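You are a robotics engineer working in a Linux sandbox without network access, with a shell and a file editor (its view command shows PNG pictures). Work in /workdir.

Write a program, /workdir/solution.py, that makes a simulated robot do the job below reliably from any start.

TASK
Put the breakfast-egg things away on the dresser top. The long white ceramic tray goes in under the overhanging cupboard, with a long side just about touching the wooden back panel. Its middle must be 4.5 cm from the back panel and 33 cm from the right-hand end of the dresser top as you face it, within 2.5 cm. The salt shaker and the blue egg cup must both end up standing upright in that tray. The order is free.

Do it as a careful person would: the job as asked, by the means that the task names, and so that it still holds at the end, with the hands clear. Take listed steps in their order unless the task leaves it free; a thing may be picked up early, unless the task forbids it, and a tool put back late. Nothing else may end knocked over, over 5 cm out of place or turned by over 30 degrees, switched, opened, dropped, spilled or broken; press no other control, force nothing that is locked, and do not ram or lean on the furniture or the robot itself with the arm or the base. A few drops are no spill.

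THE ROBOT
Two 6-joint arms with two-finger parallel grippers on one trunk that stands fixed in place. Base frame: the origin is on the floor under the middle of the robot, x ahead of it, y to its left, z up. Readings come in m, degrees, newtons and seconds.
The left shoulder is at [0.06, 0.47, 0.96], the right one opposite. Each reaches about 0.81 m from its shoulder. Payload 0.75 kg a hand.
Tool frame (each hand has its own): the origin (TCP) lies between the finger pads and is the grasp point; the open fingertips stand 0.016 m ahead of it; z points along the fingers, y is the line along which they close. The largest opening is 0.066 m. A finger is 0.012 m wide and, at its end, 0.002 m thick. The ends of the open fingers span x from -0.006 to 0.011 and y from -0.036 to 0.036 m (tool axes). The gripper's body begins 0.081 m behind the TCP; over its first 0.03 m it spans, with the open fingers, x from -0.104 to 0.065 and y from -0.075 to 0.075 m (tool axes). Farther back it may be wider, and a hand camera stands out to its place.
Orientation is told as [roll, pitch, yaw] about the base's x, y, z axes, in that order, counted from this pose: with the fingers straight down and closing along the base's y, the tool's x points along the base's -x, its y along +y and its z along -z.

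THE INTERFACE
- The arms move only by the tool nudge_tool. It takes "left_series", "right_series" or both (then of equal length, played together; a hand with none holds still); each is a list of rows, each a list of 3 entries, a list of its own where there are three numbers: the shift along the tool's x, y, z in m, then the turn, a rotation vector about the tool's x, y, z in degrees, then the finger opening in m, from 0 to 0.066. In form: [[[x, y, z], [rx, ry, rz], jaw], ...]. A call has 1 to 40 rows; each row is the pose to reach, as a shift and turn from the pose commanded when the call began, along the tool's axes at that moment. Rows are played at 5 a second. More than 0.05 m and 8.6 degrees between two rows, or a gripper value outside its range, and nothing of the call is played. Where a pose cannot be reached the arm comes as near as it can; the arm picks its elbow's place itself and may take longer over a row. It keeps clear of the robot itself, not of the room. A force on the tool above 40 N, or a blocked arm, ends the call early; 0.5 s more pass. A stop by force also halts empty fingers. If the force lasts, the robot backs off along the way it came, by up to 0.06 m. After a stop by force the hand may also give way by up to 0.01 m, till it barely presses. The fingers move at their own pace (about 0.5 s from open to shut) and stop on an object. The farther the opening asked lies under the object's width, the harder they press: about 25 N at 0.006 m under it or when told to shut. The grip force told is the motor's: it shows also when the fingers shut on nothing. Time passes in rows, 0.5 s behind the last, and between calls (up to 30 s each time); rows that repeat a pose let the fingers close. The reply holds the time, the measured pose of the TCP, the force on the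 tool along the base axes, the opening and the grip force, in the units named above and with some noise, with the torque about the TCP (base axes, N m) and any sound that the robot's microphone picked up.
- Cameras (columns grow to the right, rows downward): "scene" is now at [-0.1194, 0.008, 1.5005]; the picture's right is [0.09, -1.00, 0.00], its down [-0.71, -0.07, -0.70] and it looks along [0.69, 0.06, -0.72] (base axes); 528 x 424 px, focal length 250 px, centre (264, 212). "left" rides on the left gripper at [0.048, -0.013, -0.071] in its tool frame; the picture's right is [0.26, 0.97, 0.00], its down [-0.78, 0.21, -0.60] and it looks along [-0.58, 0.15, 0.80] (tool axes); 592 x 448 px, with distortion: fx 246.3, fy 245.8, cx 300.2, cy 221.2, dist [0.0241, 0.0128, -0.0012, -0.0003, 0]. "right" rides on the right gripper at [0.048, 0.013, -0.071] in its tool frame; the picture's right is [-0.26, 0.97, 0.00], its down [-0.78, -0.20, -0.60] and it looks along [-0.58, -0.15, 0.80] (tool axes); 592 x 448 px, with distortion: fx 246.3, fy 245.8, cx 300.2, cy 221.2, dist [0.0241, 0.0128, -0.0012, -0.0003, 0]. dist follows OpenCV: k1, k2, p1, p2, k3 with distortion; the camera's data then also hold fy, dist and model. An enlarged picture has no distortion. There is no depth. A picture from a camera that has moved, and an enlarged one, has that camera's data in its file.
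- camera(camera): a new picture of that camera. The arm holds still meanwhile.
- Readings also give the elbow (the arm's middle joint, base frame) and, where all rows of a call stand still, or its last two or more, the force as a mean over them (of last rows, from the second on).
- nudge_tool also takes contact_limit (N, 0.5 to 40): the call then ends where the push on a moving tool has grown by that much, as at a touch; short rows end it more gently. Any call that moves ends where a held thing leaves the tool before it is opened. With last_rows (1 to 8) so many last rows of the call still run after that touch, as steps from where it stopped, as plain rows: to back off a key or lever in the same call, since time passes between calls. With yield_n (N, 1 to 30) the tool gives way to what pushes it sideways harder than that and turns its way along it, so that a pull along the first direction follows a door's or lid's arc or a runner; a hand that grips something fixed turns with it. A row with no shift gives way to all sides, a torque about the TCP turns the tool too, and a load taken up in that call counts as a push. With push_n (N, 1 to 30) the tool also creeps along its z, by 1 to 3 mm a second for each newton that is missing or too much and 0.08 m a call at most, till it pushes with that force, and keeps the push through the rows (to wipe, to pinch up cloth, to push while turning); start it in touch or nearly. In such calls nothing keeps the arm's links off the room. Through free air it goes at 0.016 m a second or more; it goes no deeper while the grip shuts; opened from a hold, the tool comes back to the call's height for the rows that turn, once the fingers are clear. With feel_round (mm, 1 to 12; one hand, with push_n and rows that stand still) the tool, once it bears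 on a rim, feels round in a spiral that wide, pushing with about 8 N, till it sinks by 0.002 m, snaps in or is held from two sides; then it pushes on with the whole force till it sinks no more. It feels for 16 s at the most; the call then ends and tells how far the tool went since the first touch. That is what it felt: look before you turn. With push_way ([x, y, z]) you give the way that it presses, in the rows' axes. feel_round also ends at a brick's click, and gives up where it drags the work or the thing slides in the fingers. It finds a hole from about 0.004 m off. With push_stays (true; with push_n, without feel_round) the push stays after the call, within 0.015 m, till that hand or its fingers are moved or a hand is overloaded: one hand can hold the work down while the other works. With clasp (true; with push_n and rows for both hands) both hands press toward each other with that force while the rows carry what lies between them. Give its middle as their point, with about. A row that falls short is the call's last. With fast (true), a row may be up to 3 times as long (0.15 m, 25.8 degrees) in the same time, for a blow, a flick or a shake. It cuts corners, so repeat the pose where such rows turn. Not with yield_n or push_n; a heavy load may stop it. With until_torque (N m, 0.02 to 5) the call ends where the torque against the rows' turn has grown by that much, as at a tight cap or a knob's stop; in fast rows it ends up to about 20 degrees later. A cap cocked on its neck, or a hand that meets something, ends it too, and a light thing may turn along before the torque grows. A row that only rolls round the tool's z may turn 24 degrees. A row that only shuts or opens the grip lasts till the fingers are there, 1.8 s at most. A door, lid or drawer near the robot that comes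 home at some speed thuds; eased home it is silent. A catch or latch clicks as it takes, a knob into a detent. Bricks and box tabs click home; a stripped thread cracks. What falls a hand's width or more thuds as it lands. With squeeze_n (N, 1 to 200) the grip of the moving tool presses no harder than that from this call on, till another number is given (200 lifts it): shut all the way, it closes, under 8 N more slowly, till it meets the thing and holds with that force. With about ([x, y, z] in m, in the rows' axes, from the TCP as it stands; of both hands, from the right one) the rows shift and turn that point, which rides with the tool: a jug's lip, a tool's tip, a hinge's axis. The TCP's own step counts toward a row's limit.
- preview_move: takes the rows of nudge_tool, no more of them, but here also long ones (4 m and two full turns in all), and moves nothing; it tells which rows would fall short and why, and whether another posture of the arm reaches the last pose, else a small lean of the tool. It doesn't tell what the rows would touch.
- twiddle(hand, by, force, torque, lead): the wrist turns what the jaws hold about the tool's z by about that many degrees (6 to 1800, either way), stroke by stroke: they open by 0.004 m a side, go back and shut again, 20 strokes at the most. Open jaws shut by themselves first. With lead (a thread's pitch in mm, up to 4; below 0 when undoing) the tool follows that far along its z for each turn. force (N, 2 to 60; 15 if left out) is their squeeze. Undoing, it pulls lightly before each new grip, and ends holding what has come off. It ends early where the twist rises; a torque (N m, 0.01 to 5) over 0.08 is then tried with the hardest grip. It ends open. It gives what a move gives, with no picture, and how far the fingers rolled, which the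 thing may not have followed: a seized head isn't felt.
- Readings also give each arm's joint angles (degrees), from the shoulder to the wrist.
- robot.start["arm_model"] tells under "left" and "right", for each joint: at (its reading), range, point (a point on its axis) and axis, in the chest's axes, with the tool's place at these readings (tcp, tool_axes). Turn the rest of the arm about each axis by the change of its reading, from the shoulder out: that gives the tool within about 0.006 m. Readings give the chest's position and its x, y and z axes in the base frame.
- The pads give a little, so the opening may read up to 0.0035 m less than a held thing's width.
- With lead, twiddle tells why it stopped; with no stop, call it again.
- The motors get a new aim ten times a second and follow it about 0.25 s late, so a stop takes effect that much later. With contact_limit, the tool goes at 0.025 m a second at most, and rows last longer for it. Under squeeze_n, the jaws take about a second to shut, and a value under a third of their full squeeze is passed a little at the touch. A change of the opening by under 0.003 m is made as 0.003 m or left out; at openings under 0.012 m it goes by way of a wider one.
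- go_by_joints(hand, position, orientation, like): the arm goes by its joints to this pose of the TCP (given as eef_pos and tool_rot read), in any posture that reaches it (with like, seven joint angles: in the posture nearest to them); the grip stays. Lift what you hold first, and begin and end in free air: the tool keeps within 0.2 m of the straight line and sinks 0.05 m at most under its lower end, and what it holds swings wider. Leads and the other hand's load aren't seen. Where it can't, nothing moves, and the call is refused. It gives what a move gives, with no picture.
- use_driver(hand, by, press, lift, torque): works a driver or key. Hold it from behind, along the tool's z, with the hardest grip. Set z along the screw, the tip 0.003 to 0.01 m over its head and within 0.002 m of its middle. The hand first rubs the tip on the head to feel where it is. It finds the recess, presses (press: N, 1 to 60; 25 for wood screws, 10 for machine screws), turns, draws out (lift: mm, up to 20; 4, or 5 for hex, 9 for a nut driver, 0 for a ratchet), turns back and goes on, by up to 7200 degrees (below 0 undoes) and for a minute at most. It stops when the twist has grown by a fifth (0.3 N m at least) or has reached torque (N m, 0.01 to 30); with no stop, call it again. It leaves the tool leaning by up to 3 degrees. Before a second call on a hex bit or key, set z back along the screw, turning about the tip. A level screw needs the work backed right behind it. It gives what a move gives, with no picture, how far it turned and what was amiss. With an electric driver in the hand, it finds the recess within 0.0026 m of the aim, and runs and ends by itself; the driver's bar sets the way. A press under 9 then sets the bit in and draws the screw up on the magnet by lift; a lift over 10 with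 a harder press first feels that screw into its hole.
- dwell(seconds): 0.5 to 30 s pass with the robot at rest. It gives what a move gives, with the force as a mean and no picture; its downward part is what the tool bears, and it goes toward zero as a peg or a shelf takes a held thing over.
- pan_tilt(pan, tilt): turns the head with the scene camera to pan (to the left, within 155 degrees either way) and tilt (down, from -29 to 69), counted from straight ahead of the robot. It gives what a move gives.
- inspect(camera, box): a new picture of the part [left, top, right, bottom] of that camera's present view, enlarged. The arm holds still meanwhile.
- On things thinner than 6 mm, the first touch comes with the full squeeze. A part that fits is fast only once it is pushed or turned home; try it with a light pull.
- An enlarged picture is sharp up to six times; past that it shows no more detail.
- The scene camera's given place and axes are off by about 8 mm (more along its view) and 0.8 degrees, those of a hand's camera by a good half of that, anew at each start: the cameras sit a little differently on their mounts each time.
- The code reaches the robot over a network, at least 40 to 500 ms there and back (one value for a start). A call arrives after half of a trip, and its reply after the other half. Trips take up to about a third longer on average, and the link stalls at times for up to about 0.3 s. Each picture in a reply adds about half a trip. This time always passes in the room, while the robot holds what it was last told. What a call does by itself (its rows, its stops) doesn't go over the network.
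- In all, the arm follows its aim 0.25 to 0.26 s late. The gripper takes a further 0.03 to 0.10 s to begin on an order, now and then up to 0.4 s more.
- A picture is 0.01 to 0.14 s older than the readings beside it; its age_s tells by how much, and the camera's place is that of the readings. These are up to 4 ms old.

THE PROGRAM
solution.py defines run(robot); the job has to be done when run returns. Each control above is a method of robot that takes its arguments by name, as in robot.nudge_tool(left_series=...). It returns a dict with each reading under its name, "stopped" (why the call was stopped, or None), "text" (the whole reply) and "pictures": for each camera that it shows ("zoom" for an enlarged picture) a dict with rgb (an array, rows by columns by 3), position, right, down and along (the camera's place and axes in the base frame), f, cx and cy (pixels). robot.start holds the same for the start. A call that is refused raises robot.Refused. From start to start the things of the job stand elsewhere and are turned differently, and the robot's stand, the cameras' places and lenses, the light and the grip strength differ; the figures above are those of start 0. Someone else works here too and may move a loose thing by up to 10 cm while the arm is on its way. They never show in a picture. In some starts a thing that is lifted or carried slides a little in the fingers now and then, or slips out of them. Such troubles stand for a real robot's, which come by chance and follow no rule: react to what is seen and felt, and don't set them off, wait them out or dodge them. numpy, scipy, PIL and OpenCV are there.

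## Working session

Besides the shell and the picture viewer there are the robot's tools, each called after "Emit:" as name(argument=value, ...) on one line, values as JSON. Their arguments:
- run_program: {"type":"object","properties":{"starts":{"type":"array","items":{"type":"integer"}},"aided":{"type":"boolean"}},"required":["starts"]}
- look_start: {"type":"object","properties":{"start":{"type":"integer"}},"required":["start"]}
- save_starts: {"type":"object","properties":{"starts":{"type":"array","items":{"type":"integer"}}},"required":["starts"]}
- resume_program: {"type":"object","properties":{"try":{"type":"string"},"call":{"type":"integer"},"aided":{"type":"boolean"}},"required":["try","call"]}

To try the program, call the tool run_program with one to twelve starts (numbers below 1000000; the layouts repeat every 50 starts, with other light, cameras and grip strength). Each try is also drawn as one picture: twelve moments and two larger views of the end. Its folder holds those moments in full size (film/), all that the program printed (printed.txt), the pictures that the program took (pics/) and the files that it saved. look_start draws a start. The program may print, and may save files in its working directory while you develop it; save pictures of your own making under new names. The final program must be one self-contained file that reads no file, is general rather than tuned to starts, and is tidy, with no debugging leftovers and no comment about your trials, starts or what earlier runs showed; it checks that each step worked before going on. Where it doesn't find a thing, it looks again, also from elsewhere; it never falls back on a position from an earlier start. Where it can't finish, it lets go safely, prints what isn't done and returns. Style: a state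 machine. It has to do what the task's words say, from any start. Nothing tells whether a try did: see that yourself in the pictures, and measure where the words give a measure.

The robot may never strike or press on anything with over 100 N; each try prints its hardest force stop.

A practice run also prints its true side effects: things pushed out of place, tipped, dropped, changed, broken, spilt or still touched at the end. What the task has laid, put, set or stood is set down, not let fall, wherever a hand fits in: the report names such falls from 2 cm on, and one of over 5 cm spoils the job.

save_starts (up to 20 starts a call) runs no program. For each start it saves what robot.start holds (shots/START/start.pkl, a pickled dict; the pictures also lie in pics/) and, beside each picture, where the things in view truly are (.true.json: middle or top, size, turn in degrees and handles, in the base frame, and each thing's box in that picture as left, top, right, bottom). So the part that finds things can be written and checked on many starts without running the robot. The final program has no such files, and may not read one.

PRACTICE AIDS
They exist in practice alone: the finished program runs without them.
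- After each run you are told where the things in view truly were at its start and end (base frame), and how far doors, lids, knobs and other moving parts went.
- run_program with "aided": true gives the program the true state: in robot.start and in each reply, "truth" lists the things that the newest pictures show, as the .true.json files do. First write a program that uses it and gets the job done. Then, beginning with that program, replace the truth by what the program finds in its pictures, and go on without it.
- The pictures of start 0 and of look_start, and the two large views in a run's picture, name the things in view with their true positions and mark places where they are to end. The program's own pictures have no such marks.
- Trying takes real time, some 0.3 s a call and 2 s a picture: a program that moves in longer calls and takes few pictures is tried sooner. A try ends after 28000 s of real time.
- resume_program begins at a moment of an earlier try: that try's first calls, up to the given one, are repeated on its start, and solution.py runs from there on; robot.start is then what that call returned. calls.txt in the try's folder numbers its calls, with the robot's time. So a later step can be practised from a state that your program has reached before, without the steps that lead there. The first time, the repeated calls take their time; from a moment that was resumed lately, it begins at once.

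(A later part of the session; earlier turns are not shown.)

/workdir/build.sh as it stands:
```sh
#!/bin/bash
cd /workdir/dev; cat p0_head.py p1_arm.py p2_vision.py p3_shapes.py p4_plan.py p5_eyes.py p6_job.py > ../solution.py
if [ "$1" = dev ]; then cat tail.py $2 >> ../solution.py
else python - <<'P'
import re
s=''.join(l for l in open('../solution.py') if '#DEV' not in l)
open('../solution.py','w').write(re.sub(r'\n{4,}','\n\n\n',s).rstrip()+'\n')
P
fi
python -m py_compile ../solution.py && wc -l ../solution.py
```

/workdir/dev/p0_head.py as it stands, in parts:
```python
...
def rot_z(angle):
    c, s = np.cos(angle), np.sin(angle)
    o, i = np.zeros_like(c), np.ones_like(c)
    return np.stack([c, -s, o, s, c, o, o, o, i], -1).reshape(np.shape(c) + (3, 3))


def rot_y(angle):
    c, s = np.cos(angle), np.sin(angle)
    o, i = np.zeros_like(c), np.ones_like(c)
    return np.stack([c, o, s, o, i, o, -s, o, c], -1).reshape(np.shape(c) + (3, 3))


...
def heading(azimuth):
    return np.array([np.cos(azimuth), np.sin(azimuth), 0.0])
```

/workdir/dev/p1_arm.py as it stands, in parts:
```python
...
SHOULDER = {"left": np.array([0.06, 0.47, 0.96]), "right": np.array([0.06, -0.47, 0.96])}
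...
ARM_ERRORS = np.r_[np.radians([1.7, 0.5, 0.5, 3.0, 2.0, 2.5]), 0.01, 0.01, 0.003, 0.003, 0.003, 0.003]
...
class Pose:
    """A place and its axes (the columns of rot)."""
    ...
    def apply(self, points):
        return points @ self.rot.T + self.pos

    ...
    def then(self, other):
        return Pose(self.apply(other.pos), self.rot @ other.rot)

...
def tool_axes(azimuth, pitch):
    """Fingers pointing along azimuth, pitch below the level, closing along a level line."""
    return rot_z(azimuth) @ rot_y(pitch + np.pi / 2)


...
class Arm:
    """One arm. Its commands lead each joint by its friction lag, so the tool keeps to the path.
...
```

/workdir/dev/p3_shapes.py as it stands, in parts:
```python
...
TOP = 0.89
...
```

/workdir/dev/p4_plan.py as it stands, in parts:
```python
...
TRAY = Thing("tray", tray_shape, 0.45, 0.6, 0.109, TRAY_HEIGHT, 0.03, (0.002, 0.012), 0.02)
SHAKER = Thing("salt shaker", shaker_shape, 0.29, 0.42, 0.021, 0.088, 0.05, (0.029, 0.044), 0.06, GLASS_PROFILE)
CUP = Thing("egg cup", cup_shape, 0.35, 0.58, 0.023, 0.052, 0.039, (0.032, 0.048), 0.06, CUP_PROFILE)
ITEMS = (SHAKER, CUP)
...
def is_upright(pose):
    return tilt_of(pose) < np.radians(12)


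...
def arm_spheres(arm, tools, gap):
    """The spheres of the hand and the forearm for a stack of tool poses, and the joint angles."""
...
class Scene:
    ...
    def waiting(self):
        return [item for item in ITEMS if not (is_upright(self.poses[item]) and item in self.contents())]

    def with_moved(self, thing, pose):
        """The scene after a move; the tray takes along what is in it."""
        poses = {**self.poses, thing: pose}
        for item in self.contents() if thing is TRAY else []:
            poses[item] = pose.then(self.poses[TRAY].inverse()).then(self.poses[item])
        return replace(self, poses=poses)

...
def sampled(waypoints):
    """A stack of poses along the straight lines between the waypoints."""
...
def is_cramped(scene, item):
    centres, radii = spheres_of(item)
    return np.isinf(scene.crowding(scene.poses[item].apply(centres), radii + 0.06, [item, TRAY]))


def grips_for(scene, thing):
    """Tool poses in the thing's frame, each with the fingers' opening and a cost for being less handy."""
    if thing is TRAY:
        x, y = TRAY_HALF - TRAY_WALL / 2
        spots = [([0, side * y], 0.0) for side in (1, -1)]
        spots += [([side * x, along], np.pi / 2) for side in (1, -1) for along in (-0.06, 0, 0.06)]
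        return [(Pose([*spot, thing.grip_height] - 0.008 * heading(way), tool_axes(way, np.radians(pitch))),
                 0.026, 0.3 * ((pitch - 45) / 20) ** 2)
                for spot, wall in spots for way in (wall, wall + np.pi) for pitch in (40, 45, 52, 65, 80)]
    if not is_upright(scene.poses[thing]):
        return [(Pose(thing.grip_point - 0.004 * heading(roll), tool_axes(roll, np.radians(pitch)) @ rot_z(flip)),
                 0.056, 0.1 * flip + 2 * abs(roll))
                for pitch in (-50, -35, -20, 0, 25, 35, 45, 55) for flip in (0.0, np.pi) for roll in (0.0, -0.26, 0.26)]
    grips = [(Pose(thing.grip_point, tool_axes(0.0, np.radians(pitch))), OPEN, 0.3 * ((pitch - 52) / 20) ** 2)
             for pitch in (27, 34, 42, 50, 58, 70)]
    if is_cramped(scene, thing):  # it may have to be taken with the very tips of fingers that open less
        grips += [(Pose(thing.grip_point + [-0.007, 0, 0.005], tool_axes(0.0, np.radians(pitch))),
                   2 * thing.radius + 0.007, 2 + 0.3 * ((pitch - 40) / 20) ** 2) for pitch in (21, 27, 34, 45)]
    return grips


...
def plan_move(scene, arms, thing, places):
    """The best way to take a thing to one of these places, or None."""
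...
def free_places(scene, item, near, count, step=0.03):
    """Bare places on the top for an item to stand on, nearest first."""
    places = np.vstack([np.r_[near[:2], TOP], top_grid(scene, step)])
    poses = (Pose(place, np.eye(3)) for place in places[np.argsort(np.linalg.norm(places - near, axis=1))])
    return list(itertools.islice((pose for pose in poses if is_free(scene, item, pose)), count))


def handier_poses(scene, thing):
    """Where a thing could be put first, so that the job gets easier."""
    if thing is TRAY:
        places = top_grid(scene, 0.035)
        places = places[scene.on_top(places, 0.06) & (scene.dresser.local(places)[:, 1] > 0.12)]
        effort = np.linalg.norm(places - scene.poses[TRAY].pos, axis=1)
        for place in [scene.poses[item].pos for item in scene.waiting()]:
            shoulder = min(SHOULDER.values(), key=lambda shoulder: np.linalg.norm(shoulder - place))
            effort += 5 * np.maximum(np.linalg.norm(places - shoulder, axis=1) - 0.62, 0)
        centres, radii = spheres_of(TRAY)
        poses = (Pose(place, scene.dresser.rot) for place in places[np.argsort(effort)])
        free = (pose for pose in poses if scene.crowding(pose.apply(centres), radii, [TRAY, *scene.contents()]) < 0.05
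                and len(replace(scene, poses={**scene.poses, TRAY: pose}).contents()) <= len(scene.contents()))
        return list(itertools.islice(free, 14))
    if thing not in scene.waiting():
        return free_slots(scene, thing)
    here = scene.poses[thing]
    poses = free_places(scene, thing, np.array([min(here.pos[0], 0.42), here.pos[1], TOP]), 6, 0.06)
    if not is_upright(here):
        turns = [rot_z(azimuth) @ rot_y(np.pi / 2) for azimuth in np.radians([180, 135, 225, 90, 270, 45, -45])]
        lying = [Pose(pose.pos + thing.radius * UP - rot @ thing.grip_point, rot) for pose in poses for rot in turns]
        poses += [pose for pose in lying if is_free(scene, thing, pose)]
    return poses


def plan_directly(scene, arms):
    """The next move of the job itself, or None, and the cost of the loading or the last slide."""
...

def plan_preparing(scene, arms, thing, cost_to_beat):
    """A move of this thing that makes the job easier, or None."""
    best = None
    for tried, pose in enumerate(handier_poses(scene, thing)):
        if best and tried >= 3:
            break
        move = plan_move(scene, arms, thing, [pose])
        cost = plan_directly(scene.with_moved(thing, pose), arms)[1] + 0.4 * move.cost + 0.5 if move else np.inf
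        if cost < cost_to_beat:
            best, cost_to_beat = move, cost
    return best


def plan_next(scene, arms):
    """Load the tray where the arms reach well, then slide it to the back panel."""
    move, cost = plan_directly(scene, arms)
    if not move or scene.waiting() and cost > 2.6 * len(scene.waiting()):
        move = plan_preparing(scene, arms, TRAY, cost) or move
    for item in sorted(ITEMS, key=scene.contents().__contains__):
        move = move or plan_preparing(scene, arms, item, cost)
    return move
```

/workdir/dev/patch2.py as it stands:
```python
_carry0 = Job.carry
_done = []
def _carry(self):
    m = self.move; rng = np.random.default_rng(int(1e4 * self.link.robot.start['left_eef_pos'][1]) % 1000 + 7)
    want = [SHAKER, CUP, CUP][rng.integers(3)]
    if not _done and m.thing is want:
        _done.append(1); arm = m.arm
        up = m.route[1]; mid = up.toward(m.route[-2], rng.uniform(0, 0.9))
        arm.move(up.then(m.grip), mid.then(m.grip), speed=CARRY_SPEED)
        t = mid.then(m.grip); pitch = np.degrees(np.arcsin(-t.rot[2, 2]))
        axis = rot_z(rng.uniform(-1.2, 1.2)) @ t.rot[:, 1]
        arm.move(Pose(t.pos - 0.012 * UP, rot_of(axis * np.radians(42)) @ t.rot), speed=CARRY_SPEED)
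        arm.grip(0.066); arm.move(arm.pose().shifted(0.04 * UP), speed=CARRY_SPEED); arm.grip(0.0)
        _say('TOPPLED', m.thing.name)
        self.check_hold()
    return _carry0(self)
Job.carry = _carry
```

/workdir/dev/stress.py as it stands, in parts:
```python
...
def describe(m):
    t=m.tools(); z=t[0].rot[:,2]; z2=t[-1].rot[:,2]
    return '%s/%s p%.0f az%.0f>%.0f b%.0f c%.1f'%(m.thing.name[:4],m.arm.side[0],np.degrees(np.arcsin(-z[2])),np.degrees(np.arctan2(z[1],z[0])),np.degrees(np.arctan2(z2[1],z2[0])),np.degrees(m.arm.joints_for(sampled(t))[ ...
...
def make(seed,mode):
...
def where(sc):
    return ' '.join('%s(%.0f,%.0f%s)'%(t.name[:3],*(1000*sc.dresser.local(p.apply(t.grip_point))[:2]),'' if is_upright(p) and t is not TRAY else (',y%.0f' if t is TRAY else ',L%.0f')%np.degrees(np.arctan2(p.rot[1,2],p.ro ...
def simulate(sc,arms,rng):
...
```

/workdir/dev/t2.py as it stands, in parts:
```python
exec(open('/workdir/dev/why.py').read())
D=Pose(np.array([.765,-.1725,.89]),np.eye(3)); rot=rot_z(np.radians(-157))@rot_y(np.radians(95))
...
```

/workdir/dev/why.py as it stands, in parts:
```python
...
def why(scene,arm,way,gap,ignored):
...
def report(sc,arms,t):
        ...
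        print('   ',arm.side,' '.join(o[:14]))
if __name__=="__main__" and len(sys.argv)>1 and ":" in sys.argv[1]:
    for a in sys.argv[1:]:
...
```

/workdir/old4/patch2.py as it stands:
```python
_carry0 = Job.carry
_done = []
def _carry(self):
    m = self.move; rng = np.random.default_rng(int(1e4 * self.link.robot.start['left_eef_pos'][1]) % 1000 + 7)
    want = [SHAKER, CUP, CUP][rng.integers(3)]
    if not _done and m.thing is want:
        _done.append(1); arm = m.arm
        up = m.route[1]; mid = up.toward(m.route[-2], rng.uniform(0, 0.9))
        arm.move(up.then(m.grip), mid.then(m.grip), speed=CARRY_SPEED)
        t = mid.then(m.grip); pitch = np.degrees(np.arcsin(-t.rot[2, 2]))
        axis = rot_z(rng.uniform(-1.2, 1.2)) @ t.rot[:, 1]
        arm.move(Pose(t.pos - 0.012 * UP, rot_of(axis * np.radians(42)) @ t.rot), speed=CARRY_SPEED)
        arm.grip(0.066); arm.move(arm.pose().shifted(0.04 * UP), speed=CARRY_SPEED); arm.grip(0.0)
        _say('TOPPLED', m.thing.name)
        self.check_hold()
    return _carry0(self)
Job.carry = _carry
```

```bash
cd /workdir; for s in 74 124 128 129; do echo == $s; grep -v "  #\|  move" runs/031_start$s/dev.txt | sed -n '/TOPPLED/,$p' | grep "PLAN\|SETBACK\|  = \|dresser" | awk '/no safe/{n++} n<1' | cut -c1-120 | tail -14; grep -m1 dresser runs/031_start$s/dev.txt; done; sed -n 1,60p dev/stress.py
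```

```text
== 74
  60.7   = egg cup [-211.6 137.7 26.0] tilt0 yaw-0.6 err [-1.6 0.2 0.0] trueyaw -32.0
  60.7   PLAN tray/l p45 az-92>-89 n2 [403.8 24.6 890.0] c1.1 cpu7
 118.8   = tray [-353.2 191.2 12.5] tilt0 yaw-0.1 err [-1.2 -0.3 0.5] trueyaw 0.0
 118.8   = salt shaker [-345.5 116.1 34.6] tilt77 yaw-10.5 err [-1.5 0.6 -0.4] trueyaw 130.0
 118.8   = egg cup [-211.5 137.8 26.0] tilt0 yaw-0.6 err [-1.5 0.3 0.0] trueyaw -32.0
 118.8   PLAN egg cup/l p34 az-60>-80 n4 [405.4 51.8 895.0] c2.2 cpu23
 206.8   = tray [-353.1 191.0 12.5] tilt0 yaw-0.2 err [-1.1 -0.5 0.5] trueyaw 0.0
 206.8   = salt shaker [-344.9 116.1 34.3] tilt76 yaw-9.9 err [-0.9 0.6 -0.7] trueyaw 130.0
 206.8   = egg cup [-351.4 216.2 31.0] tilt0 yaw-0.6 err [-0.4 -0.3 0.0] trueyaw -52.0
 206.8   PLAN salt shaker/l p26 az-9>-90 n5 [513.8 80.7 911.0] c5.0 cpu10
 269.2 SETBACK no place for the salt shaker was found
 283.9   = tray [-364.0 199.0 12.5] tilt0 yaw-0.6 err [-1.0 0.5 0.5] trueyaw -1.0
 283.9   = salt shaker [-270.4 122.0 18.9] tilt94 yaw150.4 err [-1.4 0.5 -0.1] trueyaw 59.0
 283.9   = egg cup [-359.2 221.4 31.0] tilt0 yaw-0.6 err [-1.2 -0.1 0.0] trueyaw -55.0
  10.8   dresser [760.7 -161.9 890.0] 0.55 q0.84 caddies [-115.0 610.0]
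== 124
 198.6   = tray [-298.8 337.9 12.5] tilt0 yaw0.1 err [-0.8 -0.6 0.5] trueyaw 0.0
 198.6   = salt shaker [-298.8 362.0 49.0] tilt0 yaw-0.5 err [-2.8 -0.5 0.0] trueyaw 160.0
 198.6   = egg cup [-192.5 54.8 20.9] tilt87 yaw34.9 err [-0.5 0.3 -1.1] trueyaw 128.0
  11.4   dresser [788.7 -167.7 890.0] 0.53 q0.83 caddies [-115.0 610.0]
== 128
  98.8   = tray [-276.9 254.9 12.5] tilt0 yaw-0.4 err [-0.9 0.4 0.5] trueyaw 0.0
  98.8   = salt shaker [-277.3 282.8 49.0] tilt0 yaw-0.5 err [-2.3 1.3 0.0] trueyaw 83.0
  98.8   = egg cup [-264.4 123.5 20.8] tilt86 yaw6.4 err [0.6 1.0 -1.2] trueyaw 101.0
  10.3   dresser [765.2 -213.5 890.0] 0.47 q0.79 caddies [-170.0 560.0]
== 129
  62.7   = tray [-317.0 394.9 12.5] tilt0 yaw0.1 err [-1.0 0.4 0.5] trueyaw 0.0
  62.7   = salt shaker [-294.7 210.7 19.2] tilt95 yaw147.6 err [-2.7 1.2 0.2] trueyaw 69.0
  62.7   = egg cup [-209.7 72.6 26.0] tilt0 yaw0.0 err [-1.7 1.1 0.0] trueyaw -121.0
  62.7   PLAN tray/l p45 az-90>-90 n2 [405.4 183.6 890.0] c0.8 cpu10
 117.2   = tray [-355.0 400.0 12.5] tilt0 yaw0.8 err [-1.0 0.5 0.5] trueyaw 1.0
 117.2   = salt shaker [-294.2 210.6 19.0] tilt95 yaw147.7 err [-2.2 1.1 0.0] trueyaw 69.0
 117.2   = egg cup [-210.0 72.7 26.0] tilt0 yaw0.0 err [-2.0 1.2 0.0] trueyaw -121.0
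 117.2   PLAN egg cup/r p42 az-6>60 n5 [406.2 127.6 895.0] c2.5 cpu35
 214.4   = tray [-354.9 400.1 12.5] tilt0 yaw0.9 err [-0.9 0.6 0.5] trueyaw 1.0
 214.4   = salt shaker [-294.6 210.4 19.2] tilt95 yaw147.4 err [-2.6 0.9 0.2] trueyaw 69.0
 214.4   = egg cup [-353.9 344.7 31.0] tilt0 yaw0.0 err [-0.9 0.2 0.0] trueyaw -55.0
  10.1   dresser [760.3 -216.4 890.0] -0.00 q0.85 caddies [-170.0 575.0]
exec(open('/workdir/dev/lib.py').read())
import pickle,time
LAY=pickle.load(open('/workdir/dev/layouts.pkl','rb'))
def describe(m):
    t=m.tools(); z=t[0].rot[:,2]; z2=t[-1].rot[:,2]
    return '%s/%s p%.0f az%.0f>%.0f b%.0f c%.1f'%(m.thing.name[:4],m.arm.side[0],np.degrees(np.arcsin(-z[2])),np.degrees(np.arctan2(z[1],z[0])),np.degrees(np.arctan2(z2[1],z2[0])),np.degrees(m.arm.joints_for(sampled(t))[2].min()),m.cost)
def valid(sc,t,margin=0.008):
    c,r=spheres_of(t); P=sc.poses[t]; pts=P.apply(c)
    if not sc.on_top(pts if t is not TRAY else P.pos[None],0.015 if t is not TRAY else 0.028).all() or sc.dresser.local(pts)[:,1].min()<0.02: return False
    if t is not TRAY and sc.over_tray(pts).any(): return False
    if t is TRAY and any(sc.over_tray(sc.poses[i].pos) for i in ITEMS if i.name not in getattr(sc,'inside',[])): return False
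    return np.isfinite(sc.crowding(pts,r+margin,[t]+[i for i in ITEMS if i.name in getattr(sc,'inside',[])]))
def make(seed,mode):
    rng=np.random.default_rng(seed); o,cad,P=LAY[rng.integers(20)]; D=Pose(o.copy(),np.eye(3)); U=rng.uniform
    cad=np.array([[-0.17,0.53],[-0.17,0.55],[-0.17,0.585],[-0.235,0.61],[-0.13,0.61],[-0.165,0.65]][rng.integers(6)])
    at=lambda x,y,yaw=0:D.then(Pose(np.array([x,y,0]),rot_z(yaw)))
    while True:
        sc=Scene(D,cad,{TRAY:at(U(-.405,-.125),U(.245,.42)),SHAKER:at(U(-.415,-.25),U(.06,.265)),CUP:at(U(-.39,-.19),U(.065,.235))})
        if all(valid(sc,t,0.035) for t in sc.poses) and np.linalg.norm(np.maximum(cad-D.local(sc.poses[TRAY].pos)[:2]-TRAY_HALF,0))>0.08: break
    if mode in('moved','lying'):
        while True:
            t=[TRAY,SHAKER,CUP][rng.integers(3)] if mode=='moved' else ITEMS[rng.integers(2)]; p=sc.poses[t]
            if mode=='moved': q=Pose(p.pos+U(.05,.1)*heading(U(-1.6,1.6)),rot_z(np.radians(U(-6,6))))
            else:
                end=sc.poses[TRAY].pos; q=Pose(p.pos+U(0,1)*(end-p.pos)+U(0,.05)*heading(U(0,6.28))+(0.021 if t is SHAKER else 0.02)*UP,rot_z(U(0,6.28))@rot_y(np.radians(93 if t is SHAKER else 87)))
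            s2=replace(sc,poses={**sc.poses,t:q})
            if valid(s2,t,0.006 if mode=='moved' else -0.003): sc=s2; break
    if mode=='intray':
        t=ITEMS[rng.integers(2)]; tr=sc.poses[TRAY]; other=[i for i in ITEMS if i is not t][0]
        if rng.random()<.5: sc.poses[other]=tr.then(Pose(np.array([0,SLOTS[0],TRAY_FLOOR]),np.eye(3)))
        while True:
            q=tr.then(Pose(np.array([U(-.03,.03),U(-.09,.09),0.026]),rot_z(U(0,6.28))@rot_y(np.pi/2))) if rng.random()<.5 else tr.then(Pose(np.array([U(-.016,.016),U(-.073,.073),TRAY_FLOOR]),np.eye(3)))
            c,r=spheres_of(t); pts=q.apply(c)
            if (distance_from(TRAY,tr.local(pts))-r).min()>-0.003 and sc.over_tray(pts).all() and (distance_from(other,sc.poses[other].local(pts))-r).min()>0: sc.poses[t]=q; break
    arms=[Arm(None,s) for s in SHOULDER]
    for a in arms: a.errors=rng.normal(size=12)*ARM_ERRORS*np.r_[[0.9]*6,0,0,0,.5,.5,.5]
    return sc,arms,rng
def where(sc):
    return ' '.join('%s(%.0f,%.0f%s)'%(t.name[:3],*(1000*sc.dresser.local(p.apply(t.grip_point))[:2]),'' if is_upright(p) and t is not TRAY else (',y%.0f' if t is TRAY else ',L%.0f')%np.degrees(np.arctan2(p.rot[1,2],p.rot[0,2]) if t is not TRAY else yaw_of(p))) for t,p in sc.poses.items())+' oy%.2f'%sc.dresser.pos[1]
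def simulate(sc,arms,rng):
    out=[]; t0=time.time()
    for k in range(10):
        if not sc.waiting() and sc.tray_miss()<0.007: return True,out,time.time()-t0,sc
        m=plan_next(sc,arms)
        if m is None: break
        out.append(describe(m)); end=m.route[-1].shifted(np.r_[rng.normal(0,0.0025 if m.thing is not TRAY else 0.001,2),0])
        sc=sc.with_moved(m.thing,settled(sc,m.thing,end))
    return False,out,time.time()-t0,sc
if __name__=='__main__':
    mode=sys.argv[1]; seeds=eval(sys.argv[2]); N=[]; bad=0; T=[]
    for s in seeds:
        sc,arms,rng=make(s,mode); ok,out,t,end=simulate(sc,arms,rng); N.append(len(out)); bad+=not ok; T.append(t)
        if not ok or len(sys.argv)>3: print(mode,s,ok,'%.0fs'%t,where(end if not ok else sc),'|',' | '.join(out),flush=True)
    print(mode,'failed',bad,'of',len(N),'moves',np.bincount(N),'time mean %.0f max %.0f'%(np.mean(T),max(T)))
```

```bash
cd /workdir/dev; export OMP_NUM_THREADS=1; cat > cases.py <<'P'
exec(open('/workdir/dev/why.py').read())
def scene(oy,cad,tray,sh,cup):
    D=Pose(np.array([.762,oy,.89]),np.eye(3)); P={TRAY:D.then(Pose(np.array([*tray,0])/1000,np.eye(3)))}
    for t,(x,y,z,tilt,az) in ((SHAKER,sh),(CUP,cup)):
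        rot=rot_z(np.radians(az))@rot_y(np.radians(tilt)); P[t]=D.then(Pose(np.array([x,y,z])/1000-rot[:,2]*t.height/2,rot))
    return Scene(D,np.array(cad)/1000,P)
CASES={'74':scene(-.165,(-115,610),(-364,199),(-270,122,19,94,150),(-359,221,31,0,0)),
'124':scene(-.168,(-115,610),(-299,338),(-299,362,49,0,0),(-192.5,55,21,87,35)),
'128':scene(-.2135,(-170,560),(-277,255),(-277,283,49,0,0),(-264,123.5,21,86,6)),
'129':scene(-.216,(-170,575),(-355,400),(-294.5,210.4,19,95,147.5),(-354,345,31,0,0)),
'77':scene(-.22,(-220,610),(-285,294),(-281,319,49,0,0),(-156,94,21,87,-126))}
arms=[Arm(None,s) for s in SHOULDER]
if __name__=='__main__' and len(sys.argv)==1:
    for k,sc in CASES.items():
        print(k); report(sc,arms,sc.waiting()[0])
P
python cases.py; grep "= egg" ../runs/029_start77/dev.txt | tail -1
```

```text
74
tra(-364,199,y0) sal(-275,125,L150) egg(-359,221) oy-0.17 salt shaker
    left a-30p61f:twist,jump a-30p61:OK a-56p58:top-2,egg2 a-11p49f:twist,jump a-30p51:egg-2 a-11p49:top-1,tra-2 a-49p49:top-1,egg-12 a-30p41:tra-1,egg-10 a-44p39:top-0,egg-21 a-30p31:tra-2,egg-12
    right a45p75f:top-1 a45p75:top-1 a-4p58f:top1 a-4p58:top-2 a-11p49f:OK a-11p49:top-1,tra-2
124
tra(-299,338,y0) sal(-299,362) egg(-182,62,L35) oy-0.17 egg cup
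    left 
    right a35p37:sing,side-10 a23p35:side-11 a47p35:side-11 a47p35f:top-6,side-10 a35p52:side-11 a16p50:top2,side-10 a54p50:top2,side-35 a54p50f:twist,side-18 a35p67:side-11 a3p63:top1,side-11 a67p63:top1,side-37 a67p63f:twist,side-23
128
tra(-277,255,y0) sal(-277,283) egg(-251,125,L6) oy-0.21 egg cup
    left 
    right a6p36:tra-3 a-6p34:tra-4 a18p34:tra-4 a18p34f:top-8,tra-1 a6p51:tra-3 a-13p49:top2,tra-4 a25p49:top2,tra-4 a6p66:tra-3 a-25p62:top1,tra-4 a37p62:top1,tra-4
129
tra(-355,400,y0) sal(-300,214,L148) egg(-354,345) oy-0.22 salt shaker
    left a-32p60f:twist,jump a-32p60:OK a-7p57:top-2 a-58p57:top-2 a-32p50f:twist,jump a-14p48f:twist,jump a-51p48f:twist,jump a-32p50:OK a-14p48:top-1 a-51p48:top-1 a-32p40:OK a-19p38:top-0 a-32p30:tra-3,egg-11 a-23p29:top-1
    right a39p74f:top-1 a39p74:top-1
77
tra(-285,294,y0) sal(-281,319) egg(-164,83,L-126) oy-0.22 egg cup
    left 
    right a54p68f:side-23 a22p64f:twist,side-20 a54p68:side-23 a22p64:top1,side-23 a54p58f:side-21 a76p55f:side-24 a32p55f:side-23 a54p58:side-19 a76p55:top1,side-38 a32p55:top1,side-19 a54p48f:side-15 a69p46f:side-22 a39p46f:side-15 a54p48:side-17
 252.0   = egg cup [-159.1 95.2 22.3] tilt87 yaw52.6 err [-3.1 1.7 0.3] trueyaw -36.0
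```

```bash
cd /workdir/dev; export OMP_NUM_THREADS=1; cat > t4.py <<'P'
import sys; K=sys.argv[1]
exec(open('/workdir/dev/cases.py').read())
sc=CASES[K]; t=sc.waiting()[0]; t0=time.time()
for p in handier_poses(sc,t):
    m=plan_move(sc,arms,t,[p]); a=sc.with_moved(t,p)
    d=plan_directly(a,arms)[0]
    g=(1000*p.apply(t.grip_point)[:2]).round()
    print(g,'up' if is_upright(p) else 'L%.0f'%np.degrees(np.arctan2(p.rot[1,2],p.rot[0,2])),m and describe(m),'->',d and describe(d))
print(time.time()-t0)
P
python t4.py 129 > /tmp/a & python t4.py 74 > /tmp/b; wait; cat /tmp/a; grep -v "None -> None" /tmp/b
```

```text
[420. -29.] up salt/l p50 az-32>6 b35 c3.7 -> salt/l p58 az-54>-37 b56 c1.6
[397. -21.] up salt/l p50 az-32>4 b37 c3.1 -> salt/l p58 az-56>-37 b63 c1.4
[457. -21.] up salt/l p50 az-32>-96 b42 c5.0 -> salt/l p58 az-51>-37 b50 c1.3
[397. -81.] up salt/l p40 az-32>-74 b56 c5.9 -> salt/l p50 az-59>-52 b55 c2.1
[457. -81.] up salt/l p50 az-32>-99 b28 c6.5 -> salt/l p42 az-69>-67 b50 c1.9
[397.  39.] up salt/l p50 az-32>8 b33 c3.8 -> salt/l p70 az-67>-37 b63 c1.5
[420. -29.] L180 salt/l p50 az-32>-0 b34 c4.3 -> salt/l p43 az-14>-67 b55 c3.2
[420. -29.] L135 salt/l p60 az-32>-45 b44 c1.2 -> salt/l p45 az-45>-67 b64 c3.0
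[420. -29.] L-135 None -> None
[420. -29.] L90 salt/l p50 az-32>-90 b49 c1.7 -> salt/l p61 az-61>-22 b51 c7.2
[420. -29.] L-90 None -> None
[420. -29.] L45 None -> salt/l p61 az-106>-22 b34 c6.2
[420. -29.] L-45 None -> None
[397. -21.] L180 salt/l p50 az-32>-0 b44 c2.1 -> salt/l p35 az-0>-67 b45 c2.6
[397. -21.] L135 salt/l p60 az-32>-45 b50 c1.2 -> salt/l p45 az-45>-82 b64 c3.1
[397. -21.] L-135 None -> None
[397. -21.] L90 salt/l p60 az-32>-90 b46 c1.4 -> salt/l p65 az-90>-22 b46 c5.1
[397. -21.] L-90 None -> None
[397. -21.] L45 None -> salt/l p52 az-115>-82 b46 c3.3
[397. -21.] L-45 None -> None
[457. -21.] L180 salt/l p50 az-32>-0 b34 c5.1 -> salt/l p43 az-14>-67 b49 c2.9
[457. -21.] L135 salt/l p50 az-32>-45 b53 c1.4 -> salt/l p45 az-45>-67 b58 c2.8
[457. -21.] L-135 None -> None
[457. -21.] L90 salt/l p50 az-32>-90 b40 c2.1 -> salt/l p61 az-61>-82 b48 c7.4
[457. -21.] L-90 None -> None
[457. -21.] L45 None -> None
[457. -21.] L-45 None -> None
[397. -81.] L180 None -> salt/l p43 az-14>-22 b43 c4.0
[397. -81.] L135 salt/l p50 az-32>-45 b46 c1.6 -> salt/l p45 az-45>-82 b45 c3.5
[397. -81.] L-135 None -> None
[397. -81.] L90 salt/l p50 az-32>-90 b37 c2.6 -> salt/l p61 az-61>-22 b35 c4.9
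[397. -81.] L-90 None -> None
[397. -81.] L45 None -> None
[397. -81.] L-45 None -> None
[457. -81.] L180 None -> salt/l p43 az-14>-22 b28 c7.3
[457. -81.] L135 salt/l p50 az-32>-45 b28 c5.3 -> salt/l p45 az-45>-67 b37 c3.8
[457. -81.] L-135 None -> None
[457. -81.] L90 salt/l p40 az-32>-90 b29 c8.9 -> salt/l p52 az-70>-67 b37 c4.8
[457. -81.] L-90 None -> None
[457. -81.] L45 None -> None
[457. -81.] L-45 None -> None
[397.  39.] L180 salt/l p60 az-32>-0 b53 c3.2 -> salt/l p34 az10>-67 b56 c3.9
[397.  39.] L135 None -> None
[397.  39.] L45 None -> None
19.990341901779175
[457. -90.] up None -> salt/r p50 az14>38 b76 c1.2
[517. -90.] up None -> salt/r p50 az40>38 b71 c0.9
[517. -30.] up None -> salt/r p50 az44>38 b59 c0.8
[517.  30.] up None -> salt/r p42 az63>38 b51 c1.2
[577. -30.] up None -> salt/r p42 az25>38 b49 c1.3
[517.  90.] up None -> salt/l p58 az-40>-86 b45 c1.5
[517. -90.] L180 None -> salt/r p55 az-0>23 b57 c1.9
[517. -90.] L135 None -> salt/r p61 az-16>68 b40 c3.5
[517. -90.] L-135 None -> salt/r p45 az45>38 b75 c2.3
[517. -90.] L-90 None -> salt/r p61 az61>83 b59 c4.2
[517. -30.] L180 None -> salt/r p52 az20>23 b54 c2.6
[517. -30.] L-135 None -> salt/r p43 az59>23 b49 c2.4
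[517. -30.] L90 None -> salt/l p43 az-76>-70 b40 c8.6
[517. -30.] L-90 None -> salt/r p61 az61>68 b45 c3.5
[517.  30.] L135 None -> salt/l p55 az-45>4 b28 c7.3
[517.  30.] L-135 None -> salt/r p45 az45>68 b36 c6.4
[517.  30.] L90 None -> salt/l p34 az-100>-86 b34 c4.5
[517.  30.] L-90 None -> salt/r p43 az76>38 b33 c5.2
[577. -30.] L180 None -> salt/r p52 az20>23 b34 c5.3
[517.  90.] L180 None -> salt/l p52 az-20>4 b46 c7.4
[517.  90.] L135 None -> salt/l p52 az-65>4 b44 c3.5
[517.  90.] L-135 None -> salt/l p52 az25>4 b37 c8.7
[517.  90.] L90 salt/l p61 az-30>-90 b25 c13.2 -> salt/l p55 az-90>4 b42 c2.9
15.081860542297363
```

```bash
cd /workdir/dev; export OMP_NUM_THREADS=1; cat > t5.py <<'P'
exec(open('/workdir/dev/cases.py').read().replace("len(sys.argv)==1","False"))
for z,tilt in ((19.2,95.4),(19.2,94.6),(18.5,95)):
    sc=scene(-.2164,(-170,575),(-355,400),(-294.6,210.4,z,tilt,147.4),(-354,345,31,0,0)); t=SHAKER; p=sc.poses[t]
    print(z,tilt,[ '%.1f'%(1000*((lambda c,r,j:(c[...,2]-r).min()-TOP)(*arm_spheres(arms[0],sampled([p.then(g)]*2),op)))) for g,op,c in grips_for(sc,t) if c==0], 'cramped',is_cramped(sc,t))
    m=plan_next(sc,arms); print(m and describe(m))
rng=np.random.default_rng(1)
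sc=CASES['129']
for k in range(5):
    for a in arms: a.errors=rng.normal(size=12)*ARM_ERRORS*np.r_[[0.9]*6,.5,.5,.5,.5,.5,.5]
    m=plan_next(sc,arms); print(np.degrees(arms[0].errors[:6]).round(1),m and describe(m))
P
python t5.py
```

```text
19.2 95.4 ['6.4', '5.5', '5.6', '6.7', '8.5', '10.0', '-1.8', '-28.1'] cramped False
tray/l p52 az0>0 b51 c1.6
19.2 94.6 ['6.6', '5.6', '5.6', '6.8', '8.5', '9.9', '0.4', '-25.9'] cramped False
tray/l p52 az0>0 b51 c1.6
18.5 95 ['5.8', '4.8', '4.9', '6.0', '7.8', '9.2', '-1.4', '-27.7'] cramped False
tray/l p52 az0>0 b51 c1.6
[ 0.5  0.4  0.1 -3.5  1.6  1. ] tray/l p52 az0>0 b49 c1.6
[-4.1 -0.9 -0.1 -1.1  0.4  0.5] tray/l p52 az0>0 b55 c1.6
[ 0.9  0.4  0.1 -2.2  1.3 -1.1] tray/l p52 az0>0 b54 c1.6
[-1.2  0.3  0.1  2.4 -0.6 -3.3] tray/l p52 az0>0 b52 c1.6
[-0.2  0.  -0.6  0.9 -1.2  1.9] tray/l p52 az0>0 b51 c1.6
```

```bash
cd /workdir/dev; export OMP_NUM_THREADS=1; sed -i 's/19,94,150)/19,94,-30)/; s/19,95,147.5)/19,95,-32.5)/; s/(-156,94,21,87,-126)/(-159,95,22,87,52.6)/' cases.py; python cases.py | grep -A3 "^74\|^129\|^77"; python t4.py 129 > /tmp/a & python t4.py 74 > /tmp/b; wait; grep -v "None -> " /tmp/a; echo; grep -v "None -> " /tmp/b
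```

```text
74
tra(-364,199,y0) sal(-265,119,L-30) egg(-359,221) oy-0.17 salt shaker
    left a-30p44:egg-4 a-43p42:top-1,egg-12 a-17p42:top-1,tra-3 a-52p56:top-2
    right a-17p42:top-1,tra-3 a-17p42f:tra-14,egg-6 a-8p56:top-2 a-8p56f:top1 a11p68:top-2 a11p68f:top-0
--
129
tra(-355,400,y0) sal(-289,207,L-32) egg(-354,345) oy-0.22 salt shaker
    left a-33p45:OK a-46p43:top-1 a-19p43:top-1 a-19p43f:twist,jump a-32p60:OK a-55p57:top-2 a-10p57:top-2 a-32p60f:twist,jump a-75p69:top-2
    right a10p69:top-2 a10p69f:top-0
77
tra(-285,294,y0) sal(-281,319) egg(-151,105,L53) oy-0.22 egg cup
    left 
    right a53p37:side-20 a41p35:side-16 a64p35:side-35 a53p37f:top-5,side-22 a41p35f:top-5,side-23 a64p35f:top-5,side-23 a53p52:side-21 a34p50:side-22 a72p50:side-37 a53p52f:side-22 a34p50f:twist,side-23 a72p50f:side-24 a21p63:side-23 a21p63f:twist,side-17
[420.  18.] L-45 salt/l p60 az-32>-45 b48 c4.1 -> None
[397. -21.] L-90 salt/l p60 az-32>-90 b47 c1.2 -> None
[397. -21.] L-45 salt/l p60 az-32>-45 b46 c0.9 -> None
[457. -21.] L-90 salt/l p60 az-32>-90 b40 c1.4 -> None
[457. -21.] L-45 salt/l p60 az-32>-45 b49 c0.6 -> None
[517.  39.] L-90 salt/l p60 az-32>-90 b35 c2.5 -> None
[517.  39.] L-45 salt/l p60 az-32>-45 b44 c2.5 -> None
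16.40936517715454

12.900555849075317
```

```bash
cd /workdir/dev; export OMP_NUM_THREADS=1; python - <<'P'
def sub(p,old,new):
    s=open(p).read(); assert s.count(old)==1,(p,old); open(p,'w').write(s.replace(old,new))
p='p4_plan.py'
sub(p,'''def handier_poses(scene, thing):
''','''def handy_places(scene, item):
    x, y, _ = scene.poses[item].pos
    return free_places(scene, item, np.array([min(x, 0.42), y, TOP]), 6, 0.06)


def handier_poses(scene, thing):
''')
sub(p,'''    here = scene.poses[thing]
    poses = free_places(scene, thing, np.array([min(here.pos[0], 0.42), here.pos[1], TOP]), 6, 0.06)
    if not is_upright(here):
''','''    poses = handy_places(scene, thing)
    if not is_upright(scene.poses[thing]):
''')
sub(p,'''def plan_preparing(scene, arms, thing, cost_to_beat):
''','''def outlook(scene, arms):
    """As plan_directly. With no move, a lying item costs more, the more so if it can't be stood up, or taken."""
    move, cost = plan_directly(scene, arms)
    for item in ITEMS:
        if not move and not is_upright(scene.poses[item]):
            can_stand = plan_move(scene, arms, item, handy_places(scene, item))
            cost += 6 if can_stand else 12 if plan_move(scene, arms, item, [scene.poses[item]]) else 18
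    return move, cost


def plan_preparing(scene, arms, thing, cost_to_beat):
''')
sub(p,"cost = plan_directly(scene.with_moved(thing, pose), arms)[1] + 0.4","cost = outlook(scene.with_moved(thing, pose), arms)[1] + 0.4")
sub(p,'''slide it to the back panel."""
    move, cost = plan_directly(scene, arms)''','''slide it to the back panel."""
    move, cost = outlook(scene, arms)''')
P
cat > t6.py <<'P'
import sys; K=sys.argv[1:]
exec(open('/workdir/dev/cases.py').read())
for k in K:
    ok,out,t,end=simulate(CASES[k],arms,np.random.default_rng(0)); print(k,ok,'%.0fs'%t,' | '.join(out),where(end),flush=True)
P
python t6.py 129 74 > /tmp/a & python t6.py 128 124 > /tmp/b; wait; cat /tmp/a /tmp/b
```

```text
129 True 27s salt/l p60 az-32>-45 b48 c4.1 | salt/r p61 az106>82 b31 c4.2 | salt/l p58 az-32>-37 b65 c1.2 | tray/l p40 az0>0 b42 c3.0 tra(-44,331,y0) sal(-45,358) egg(-43,276) oy-0.22
74 True 10s tray/r p52 az90>90 b60 c2.0 | salt/l p44 az-30>-90 b46 c1.9 | salt/r p55 az90>27 b60 c1.8 | tray/l p45 az0>0 b46 c1.7 tra(-44,331,y0) sal(-45,276) egg(-39,353) oy-0.17
128 True 26s tray/l p52 az-90>-90 b79 c1.9 | egg /r p66 az6>135 b47 c4.2 | egg /r p52 az-25>22 b59 c2.7 | tray/l p40 az0>0 b42 c2.8 tra(-44,331,y0) sal(-44,359) egg(-45,276) oy-0.21
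124 False 6s  tra(-299,338,y0) sal(-299,362) egg(-182,62,L35) oy-0.17
```

```bash
cd /workdir/dev; export OMP_NUM_THREADS=1; grep -v "  #.*\(locate\|moved_things\)" ../runs/031_start74/dev.txt | awk '$1>=206 && $1<=284' | cut -c1-150; (timeout 560 python stress.py lying 'range(0,22)' > /tmp/a 2>&1 &  timeout 560 python stress.py lying 'range(22,44)' > /tmp/b 2>&1; wait); cat /tmp/a /tmp/b
```

```text
 206.8   move l [260.0 520.0 1080.0] err [-1.9 -1.0 0.5] rot0.4 bend106 F [-0.2, 0.3, -6.5]
 206.8 SURVEY
 206.8   = tray [-353.1 191.0 12.5] tilt0 yaw-0.2 err [-1.1 -0.5 0.5] trueyaw 0.0
 206.8   = salt shaker [-344.9 116.1 34.3] tilt76 yaw-9.9 err [-0.9 0.6 -0.7] trueyaw 130.0
 206.8   = egg cup [-351.4 216.2 31.0] tilt0 yaw-0.6 err [-0.4 -0.3 0.0] trueyaw -52.0
 206.8 CHOOSE
 206.8   PLAN salt shaker/l p26 az-9>-90 n5 [513.8 80.7 911.0] c5.0 cpu10
 206.8 APPROACH
 246.1   move l [249.9 -22.1 1015.0] err [-0.1 1.7 -0.1] rot0.7 bend72 F [0.1, -2.9, 5.8]
 246.1   #110 align shaker q0.39 s1.00 chi1.9 [0.6 1.9 0.4] rot1.2
 252.8   move l [370.9 -42.0 954.1] err [0.3 0.4 -2.5] rot0.5 bend63 F [-6.7, 17.9, 2.1]
 252.8   #112 align shaker q0.42 s1.00 chi0.1 [0.4 -0.7 -0.4] rot0.2
 256.3   move l [419.5 -49.9 929.6] err [-0.7 1.3 -2.2] rot0.8 bend56 F [-7.9, 19.1, 2.4]
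 256.3   #114 align shaker q0.17 s0.55 chi3.8 [5.6 -1.1 2.0] rot0.4
 259.3   move l [419.5 -49.9 929.6] err [0.3 0.3 0.4] rot0.3 bend58 F [8.6, -21.3, -6.0]
 259.3   #116 align shaker q0.16 s0.67 chi0.3 [-0.5 -0.5 0.3] rot0.0
 259.3 GRIP
 263.6   #117 in_hand q0.32 gap34.8 tcp in item [3.4 -1.5 51.6] swing -10.0
 263.6 CARRY
 265.8   move l [431.2 -45.5 949.7] err [-0.8 -0.1 -6.4] rot0.5 bend57 F [-1.8, -1.1, -8.5]
 265.8   #118 in_hand q0.31 gap34.8 same
 269.2   move l [481.7 -62.2 949.5] err [0.4 -0.1 -2.5] rot0.5 bend54 F [-12.3, 17.0, 1.4]
 269.2   #120 in_hand q0.35 gap34.8 tcp in item [3.8 -1.6 47.6] swing 0.4
 269.2 REROUTE
 269.2 SETBACK no place for the salt shaker was found
 269.2 RECOVER
 272.0   move l [482.2 -62.4 913.9] err [4.9 -0.4 9.2] rot1.0 bend55 F [1.4, -2.6, 6.9]
 278.8   move l [339.5 15.9 1015.0] err [0.9 -1.3 1.8] rot0.2 bend91 F [6.9, -15.9, -3.0]
 283.9   move l [260.0 520.0 1080.0] err [-2.7 1.8 2.7] rot0.7 bend106 F [-8.2, -1.5, -9.1]
 283.9 SURVEY
 283.9   = tray [-364.0 199.0 12.5] tilt0 yaw-0.6 err [-1.0 0.5 0.5] trueyaw -1.0
 283.9   = salt shaker [-270.4 122.0 18.9] tilt94 yaw150.4 err [-1.4 0.5 -0.1] trueyaw 59.0
 283.9   = egg cup [-359.2 221.4 31.0] tilt0 yaw-0.6 err [-1.2 -0.1 0.0] trueyaw -55.0
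 283.9 CHOOSE
 283.9 SETBACK no safe move was found
 283.9 RECOVER
 283.9 START
lying 27 False 24s tra(-279,358,y0) sal(-175,94,L5) egg(-278,301) oy-0.22 | egg /l p58 az-52>-42 b51 c1.2
lying 29 False 54s tra(-354,225,y0) sal(-355,164) egg(-228,146,L-65) oy-0.22 | salt/r p50 az35>36 b49 c0.9 | tray/l p45 az-90>-90 b62 c1.0
lying 30 False 44s tra(-374,315,y0) sal(-373,264) egg(-247,268,L-21) oy-0.22 | salt/r p50 az43>42 b66 c0.9
lying 35 False 30s tra(-277,409,y0) sal(-242,110,L-53) egg(-281,431) oy-0.22 | egg /l p58 az-45>-16 b46 c1.4
```

```bash
cd /workdir/dev; export OMP_NUM_THREADS=1; cat > t7.py <<'P'
import sys; K=sys.argv[1:]
exec(open('/workdir/dev/why.py').read().split('if __name__=="__main__"')[0])
for k in K:
    sc,arms,rng=make(int(k),'lying'); ok,out,t,sc=simulate(sc,arms,rng); t=sc.waiting()[0]; print(k); report(sc,arms,t); print('  outlook',outlook(sc,arms)[1])
    for p in handier_poses(sc,t):
        m=plan_move(sc,arms,t,[p])
        if m: print('    ',(1000*p.apply(t.grip_point)[:2]).round(),'up' if is_upright(p) else 'L%.0f'%np.degrees(np.arctan2(p.rot[1,2],p.rot[0,2])),describe(m),'->',outlook(sc.with_moved(t,p),arms)[1])
P
python t7.py 30 > /tmp/a & python t7.py 29 35 > /tmp/b; wait; cat /tmp/a /tmp/b
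```

```text
30
tra(-374,315,y0) sal(-373,264) egg(-247,268,L-21) oy-0.22 egg cup
    left a-21p37:tra-7,sal-20 a-33p35:tra-10,sal-13 a-9p35:tra-9,sal-29 a-21p52:sal-0 a-40p50:top2 a-2p50:top2,sal-20 a-40p50f:twist,jump a-21p67:OK a-53p63:top1 a-53p63f:twist,jump
    right 
  outlook 32.0
     [520.  32.] L-45 egg /l p67 az-21>-45 b30 c5.8 -> 32.0
     [520.  92.] L-45 egg /l p67 az-21>-45 b38 c3.0 -> 32.0
     [520. 152.] L-45 egg /l p67 az-21>-45 b38 c3.0 -> 32.0
29
tra(-354,225,y0) sal(-355,164) egg(-228,146,L-65) oy-0.22 egg cup
    left a-65p37:OK a-53p35:sal-7 a-65p37f:top-5,tra-14 a-76p35f:top-6,tra-10
    right a84p64f:side-18 a84p64:top1 a94p55f:side-19 a94p55:top2,side-17 a100p46f:side-23 a100p46:side-23 a105p37f:top-2,side-29 a105p37:side-24
  outlook 32.0
     [520. -28.] L-90 egg /l p37 az-65>-90 b24 c10.4 -> 32.0
     [520.  32.] L-90 egg /l p37 az-65>-90 b33 c6.4 -> 32.0
35
tra(-277,409,y0) sal(-242,110,L-53) egg(-281,431) oy-0.22 salt shaker
    left 
    right a-31p55:top-2 a-31p55f:top1 a-13p68:top-2 a-13p68f:top-0 a49p75f:top-1,side1 a49p75:top-1 a101p58f:top1,side-23 a101p58:top-2,side-24 a109p50f:top2,side-23 a109p50:top-2,side-22
  outlook 38.0
```

```bash
cd /workdir/dev; export OMP_NUM_THREADS=1; python - <<'P'
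def sub(p,old,new):
    s=open(p).read(); assert s.count(old)==1,(p,old); open(p,'w').write(s.replace(old,new))
p='p4_plan.py'
sub(p,'''    x, y, _ = scene.poses[item].pos
    return free_places(scene, item, np.array([min(x, 0.42), y, TOP]), 6, 0.06)
''','''    """Bare places toward the front edge: near the item, and where each arm is nimble."""
    x, y, _ = scene.poses[item].pos
    spots = (([min(x, 0.42), y], 5), ([0.42, 0.24], 2), ([0.44, -0.1], 2))
    return [pose for spot, count in spots for pose in free_places(scene, item, np.r_[spot, TOP], count, 0.06)]
''')
sub(p,'''        return [(Pose(thing.grip_point - 0.004 * heading(roll), tool_axes(roll, np.radians(pitch)) @ rot_z(flip)),
                 0.056, 0.1 * flip + 2 * abs(roll))
                for pitch in (-50, -35, -20, 0, 25, 35, 45, 55) for flip in (0.0, np.pi) for roll in (0.0, -0.26, 0.26)]
''','''        return [(Pose(thing.grip_point - back * heading(roll), tool_axes(roll, np.radians(pitch)) @ rot_z(flip)),
                 0.056, 0.1 * flip + 2 * abs(roll))
                for pitch in (-50, -35, -20, 0, 25, 35, 45, 55) for flip in (0.0, np.pi)
                for roll, back in ((0.0, 0.004), (-0.26, 0.008), (0.26, 0.008))]
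''')
P
cat > t8.py <<'P'
import sys; K=eval(sys.argv[1])
exec(open('/workdir/dev/stress.py').read().split('if __name__')[0])
for k in K:
    sc,arms,rng=make(int(k),'lying'); ok,out,t,end=simulate(sc,arms,rng); print(k,ok,'%.0fs'%t,len(out),'' if ok else where(end)+' | '+' | '.join(out),flush=True)
P
timeout 560 python t8.py '[30,35]' > /tmp/a & timeout 560 python t8.py '[29,27]' > /tmp/b; wait; cat /tmp/a /tmp/b
```

```text
30 True 49s 4 
35 True 45s 5 
29 True 77s 5 
27 True 49s 5 
```

```bash
cd /workdir; ./build.sh dev patch2.py; awk 'length>120' dev/p?_*.py
```

```text
1753 ../solution.py
```

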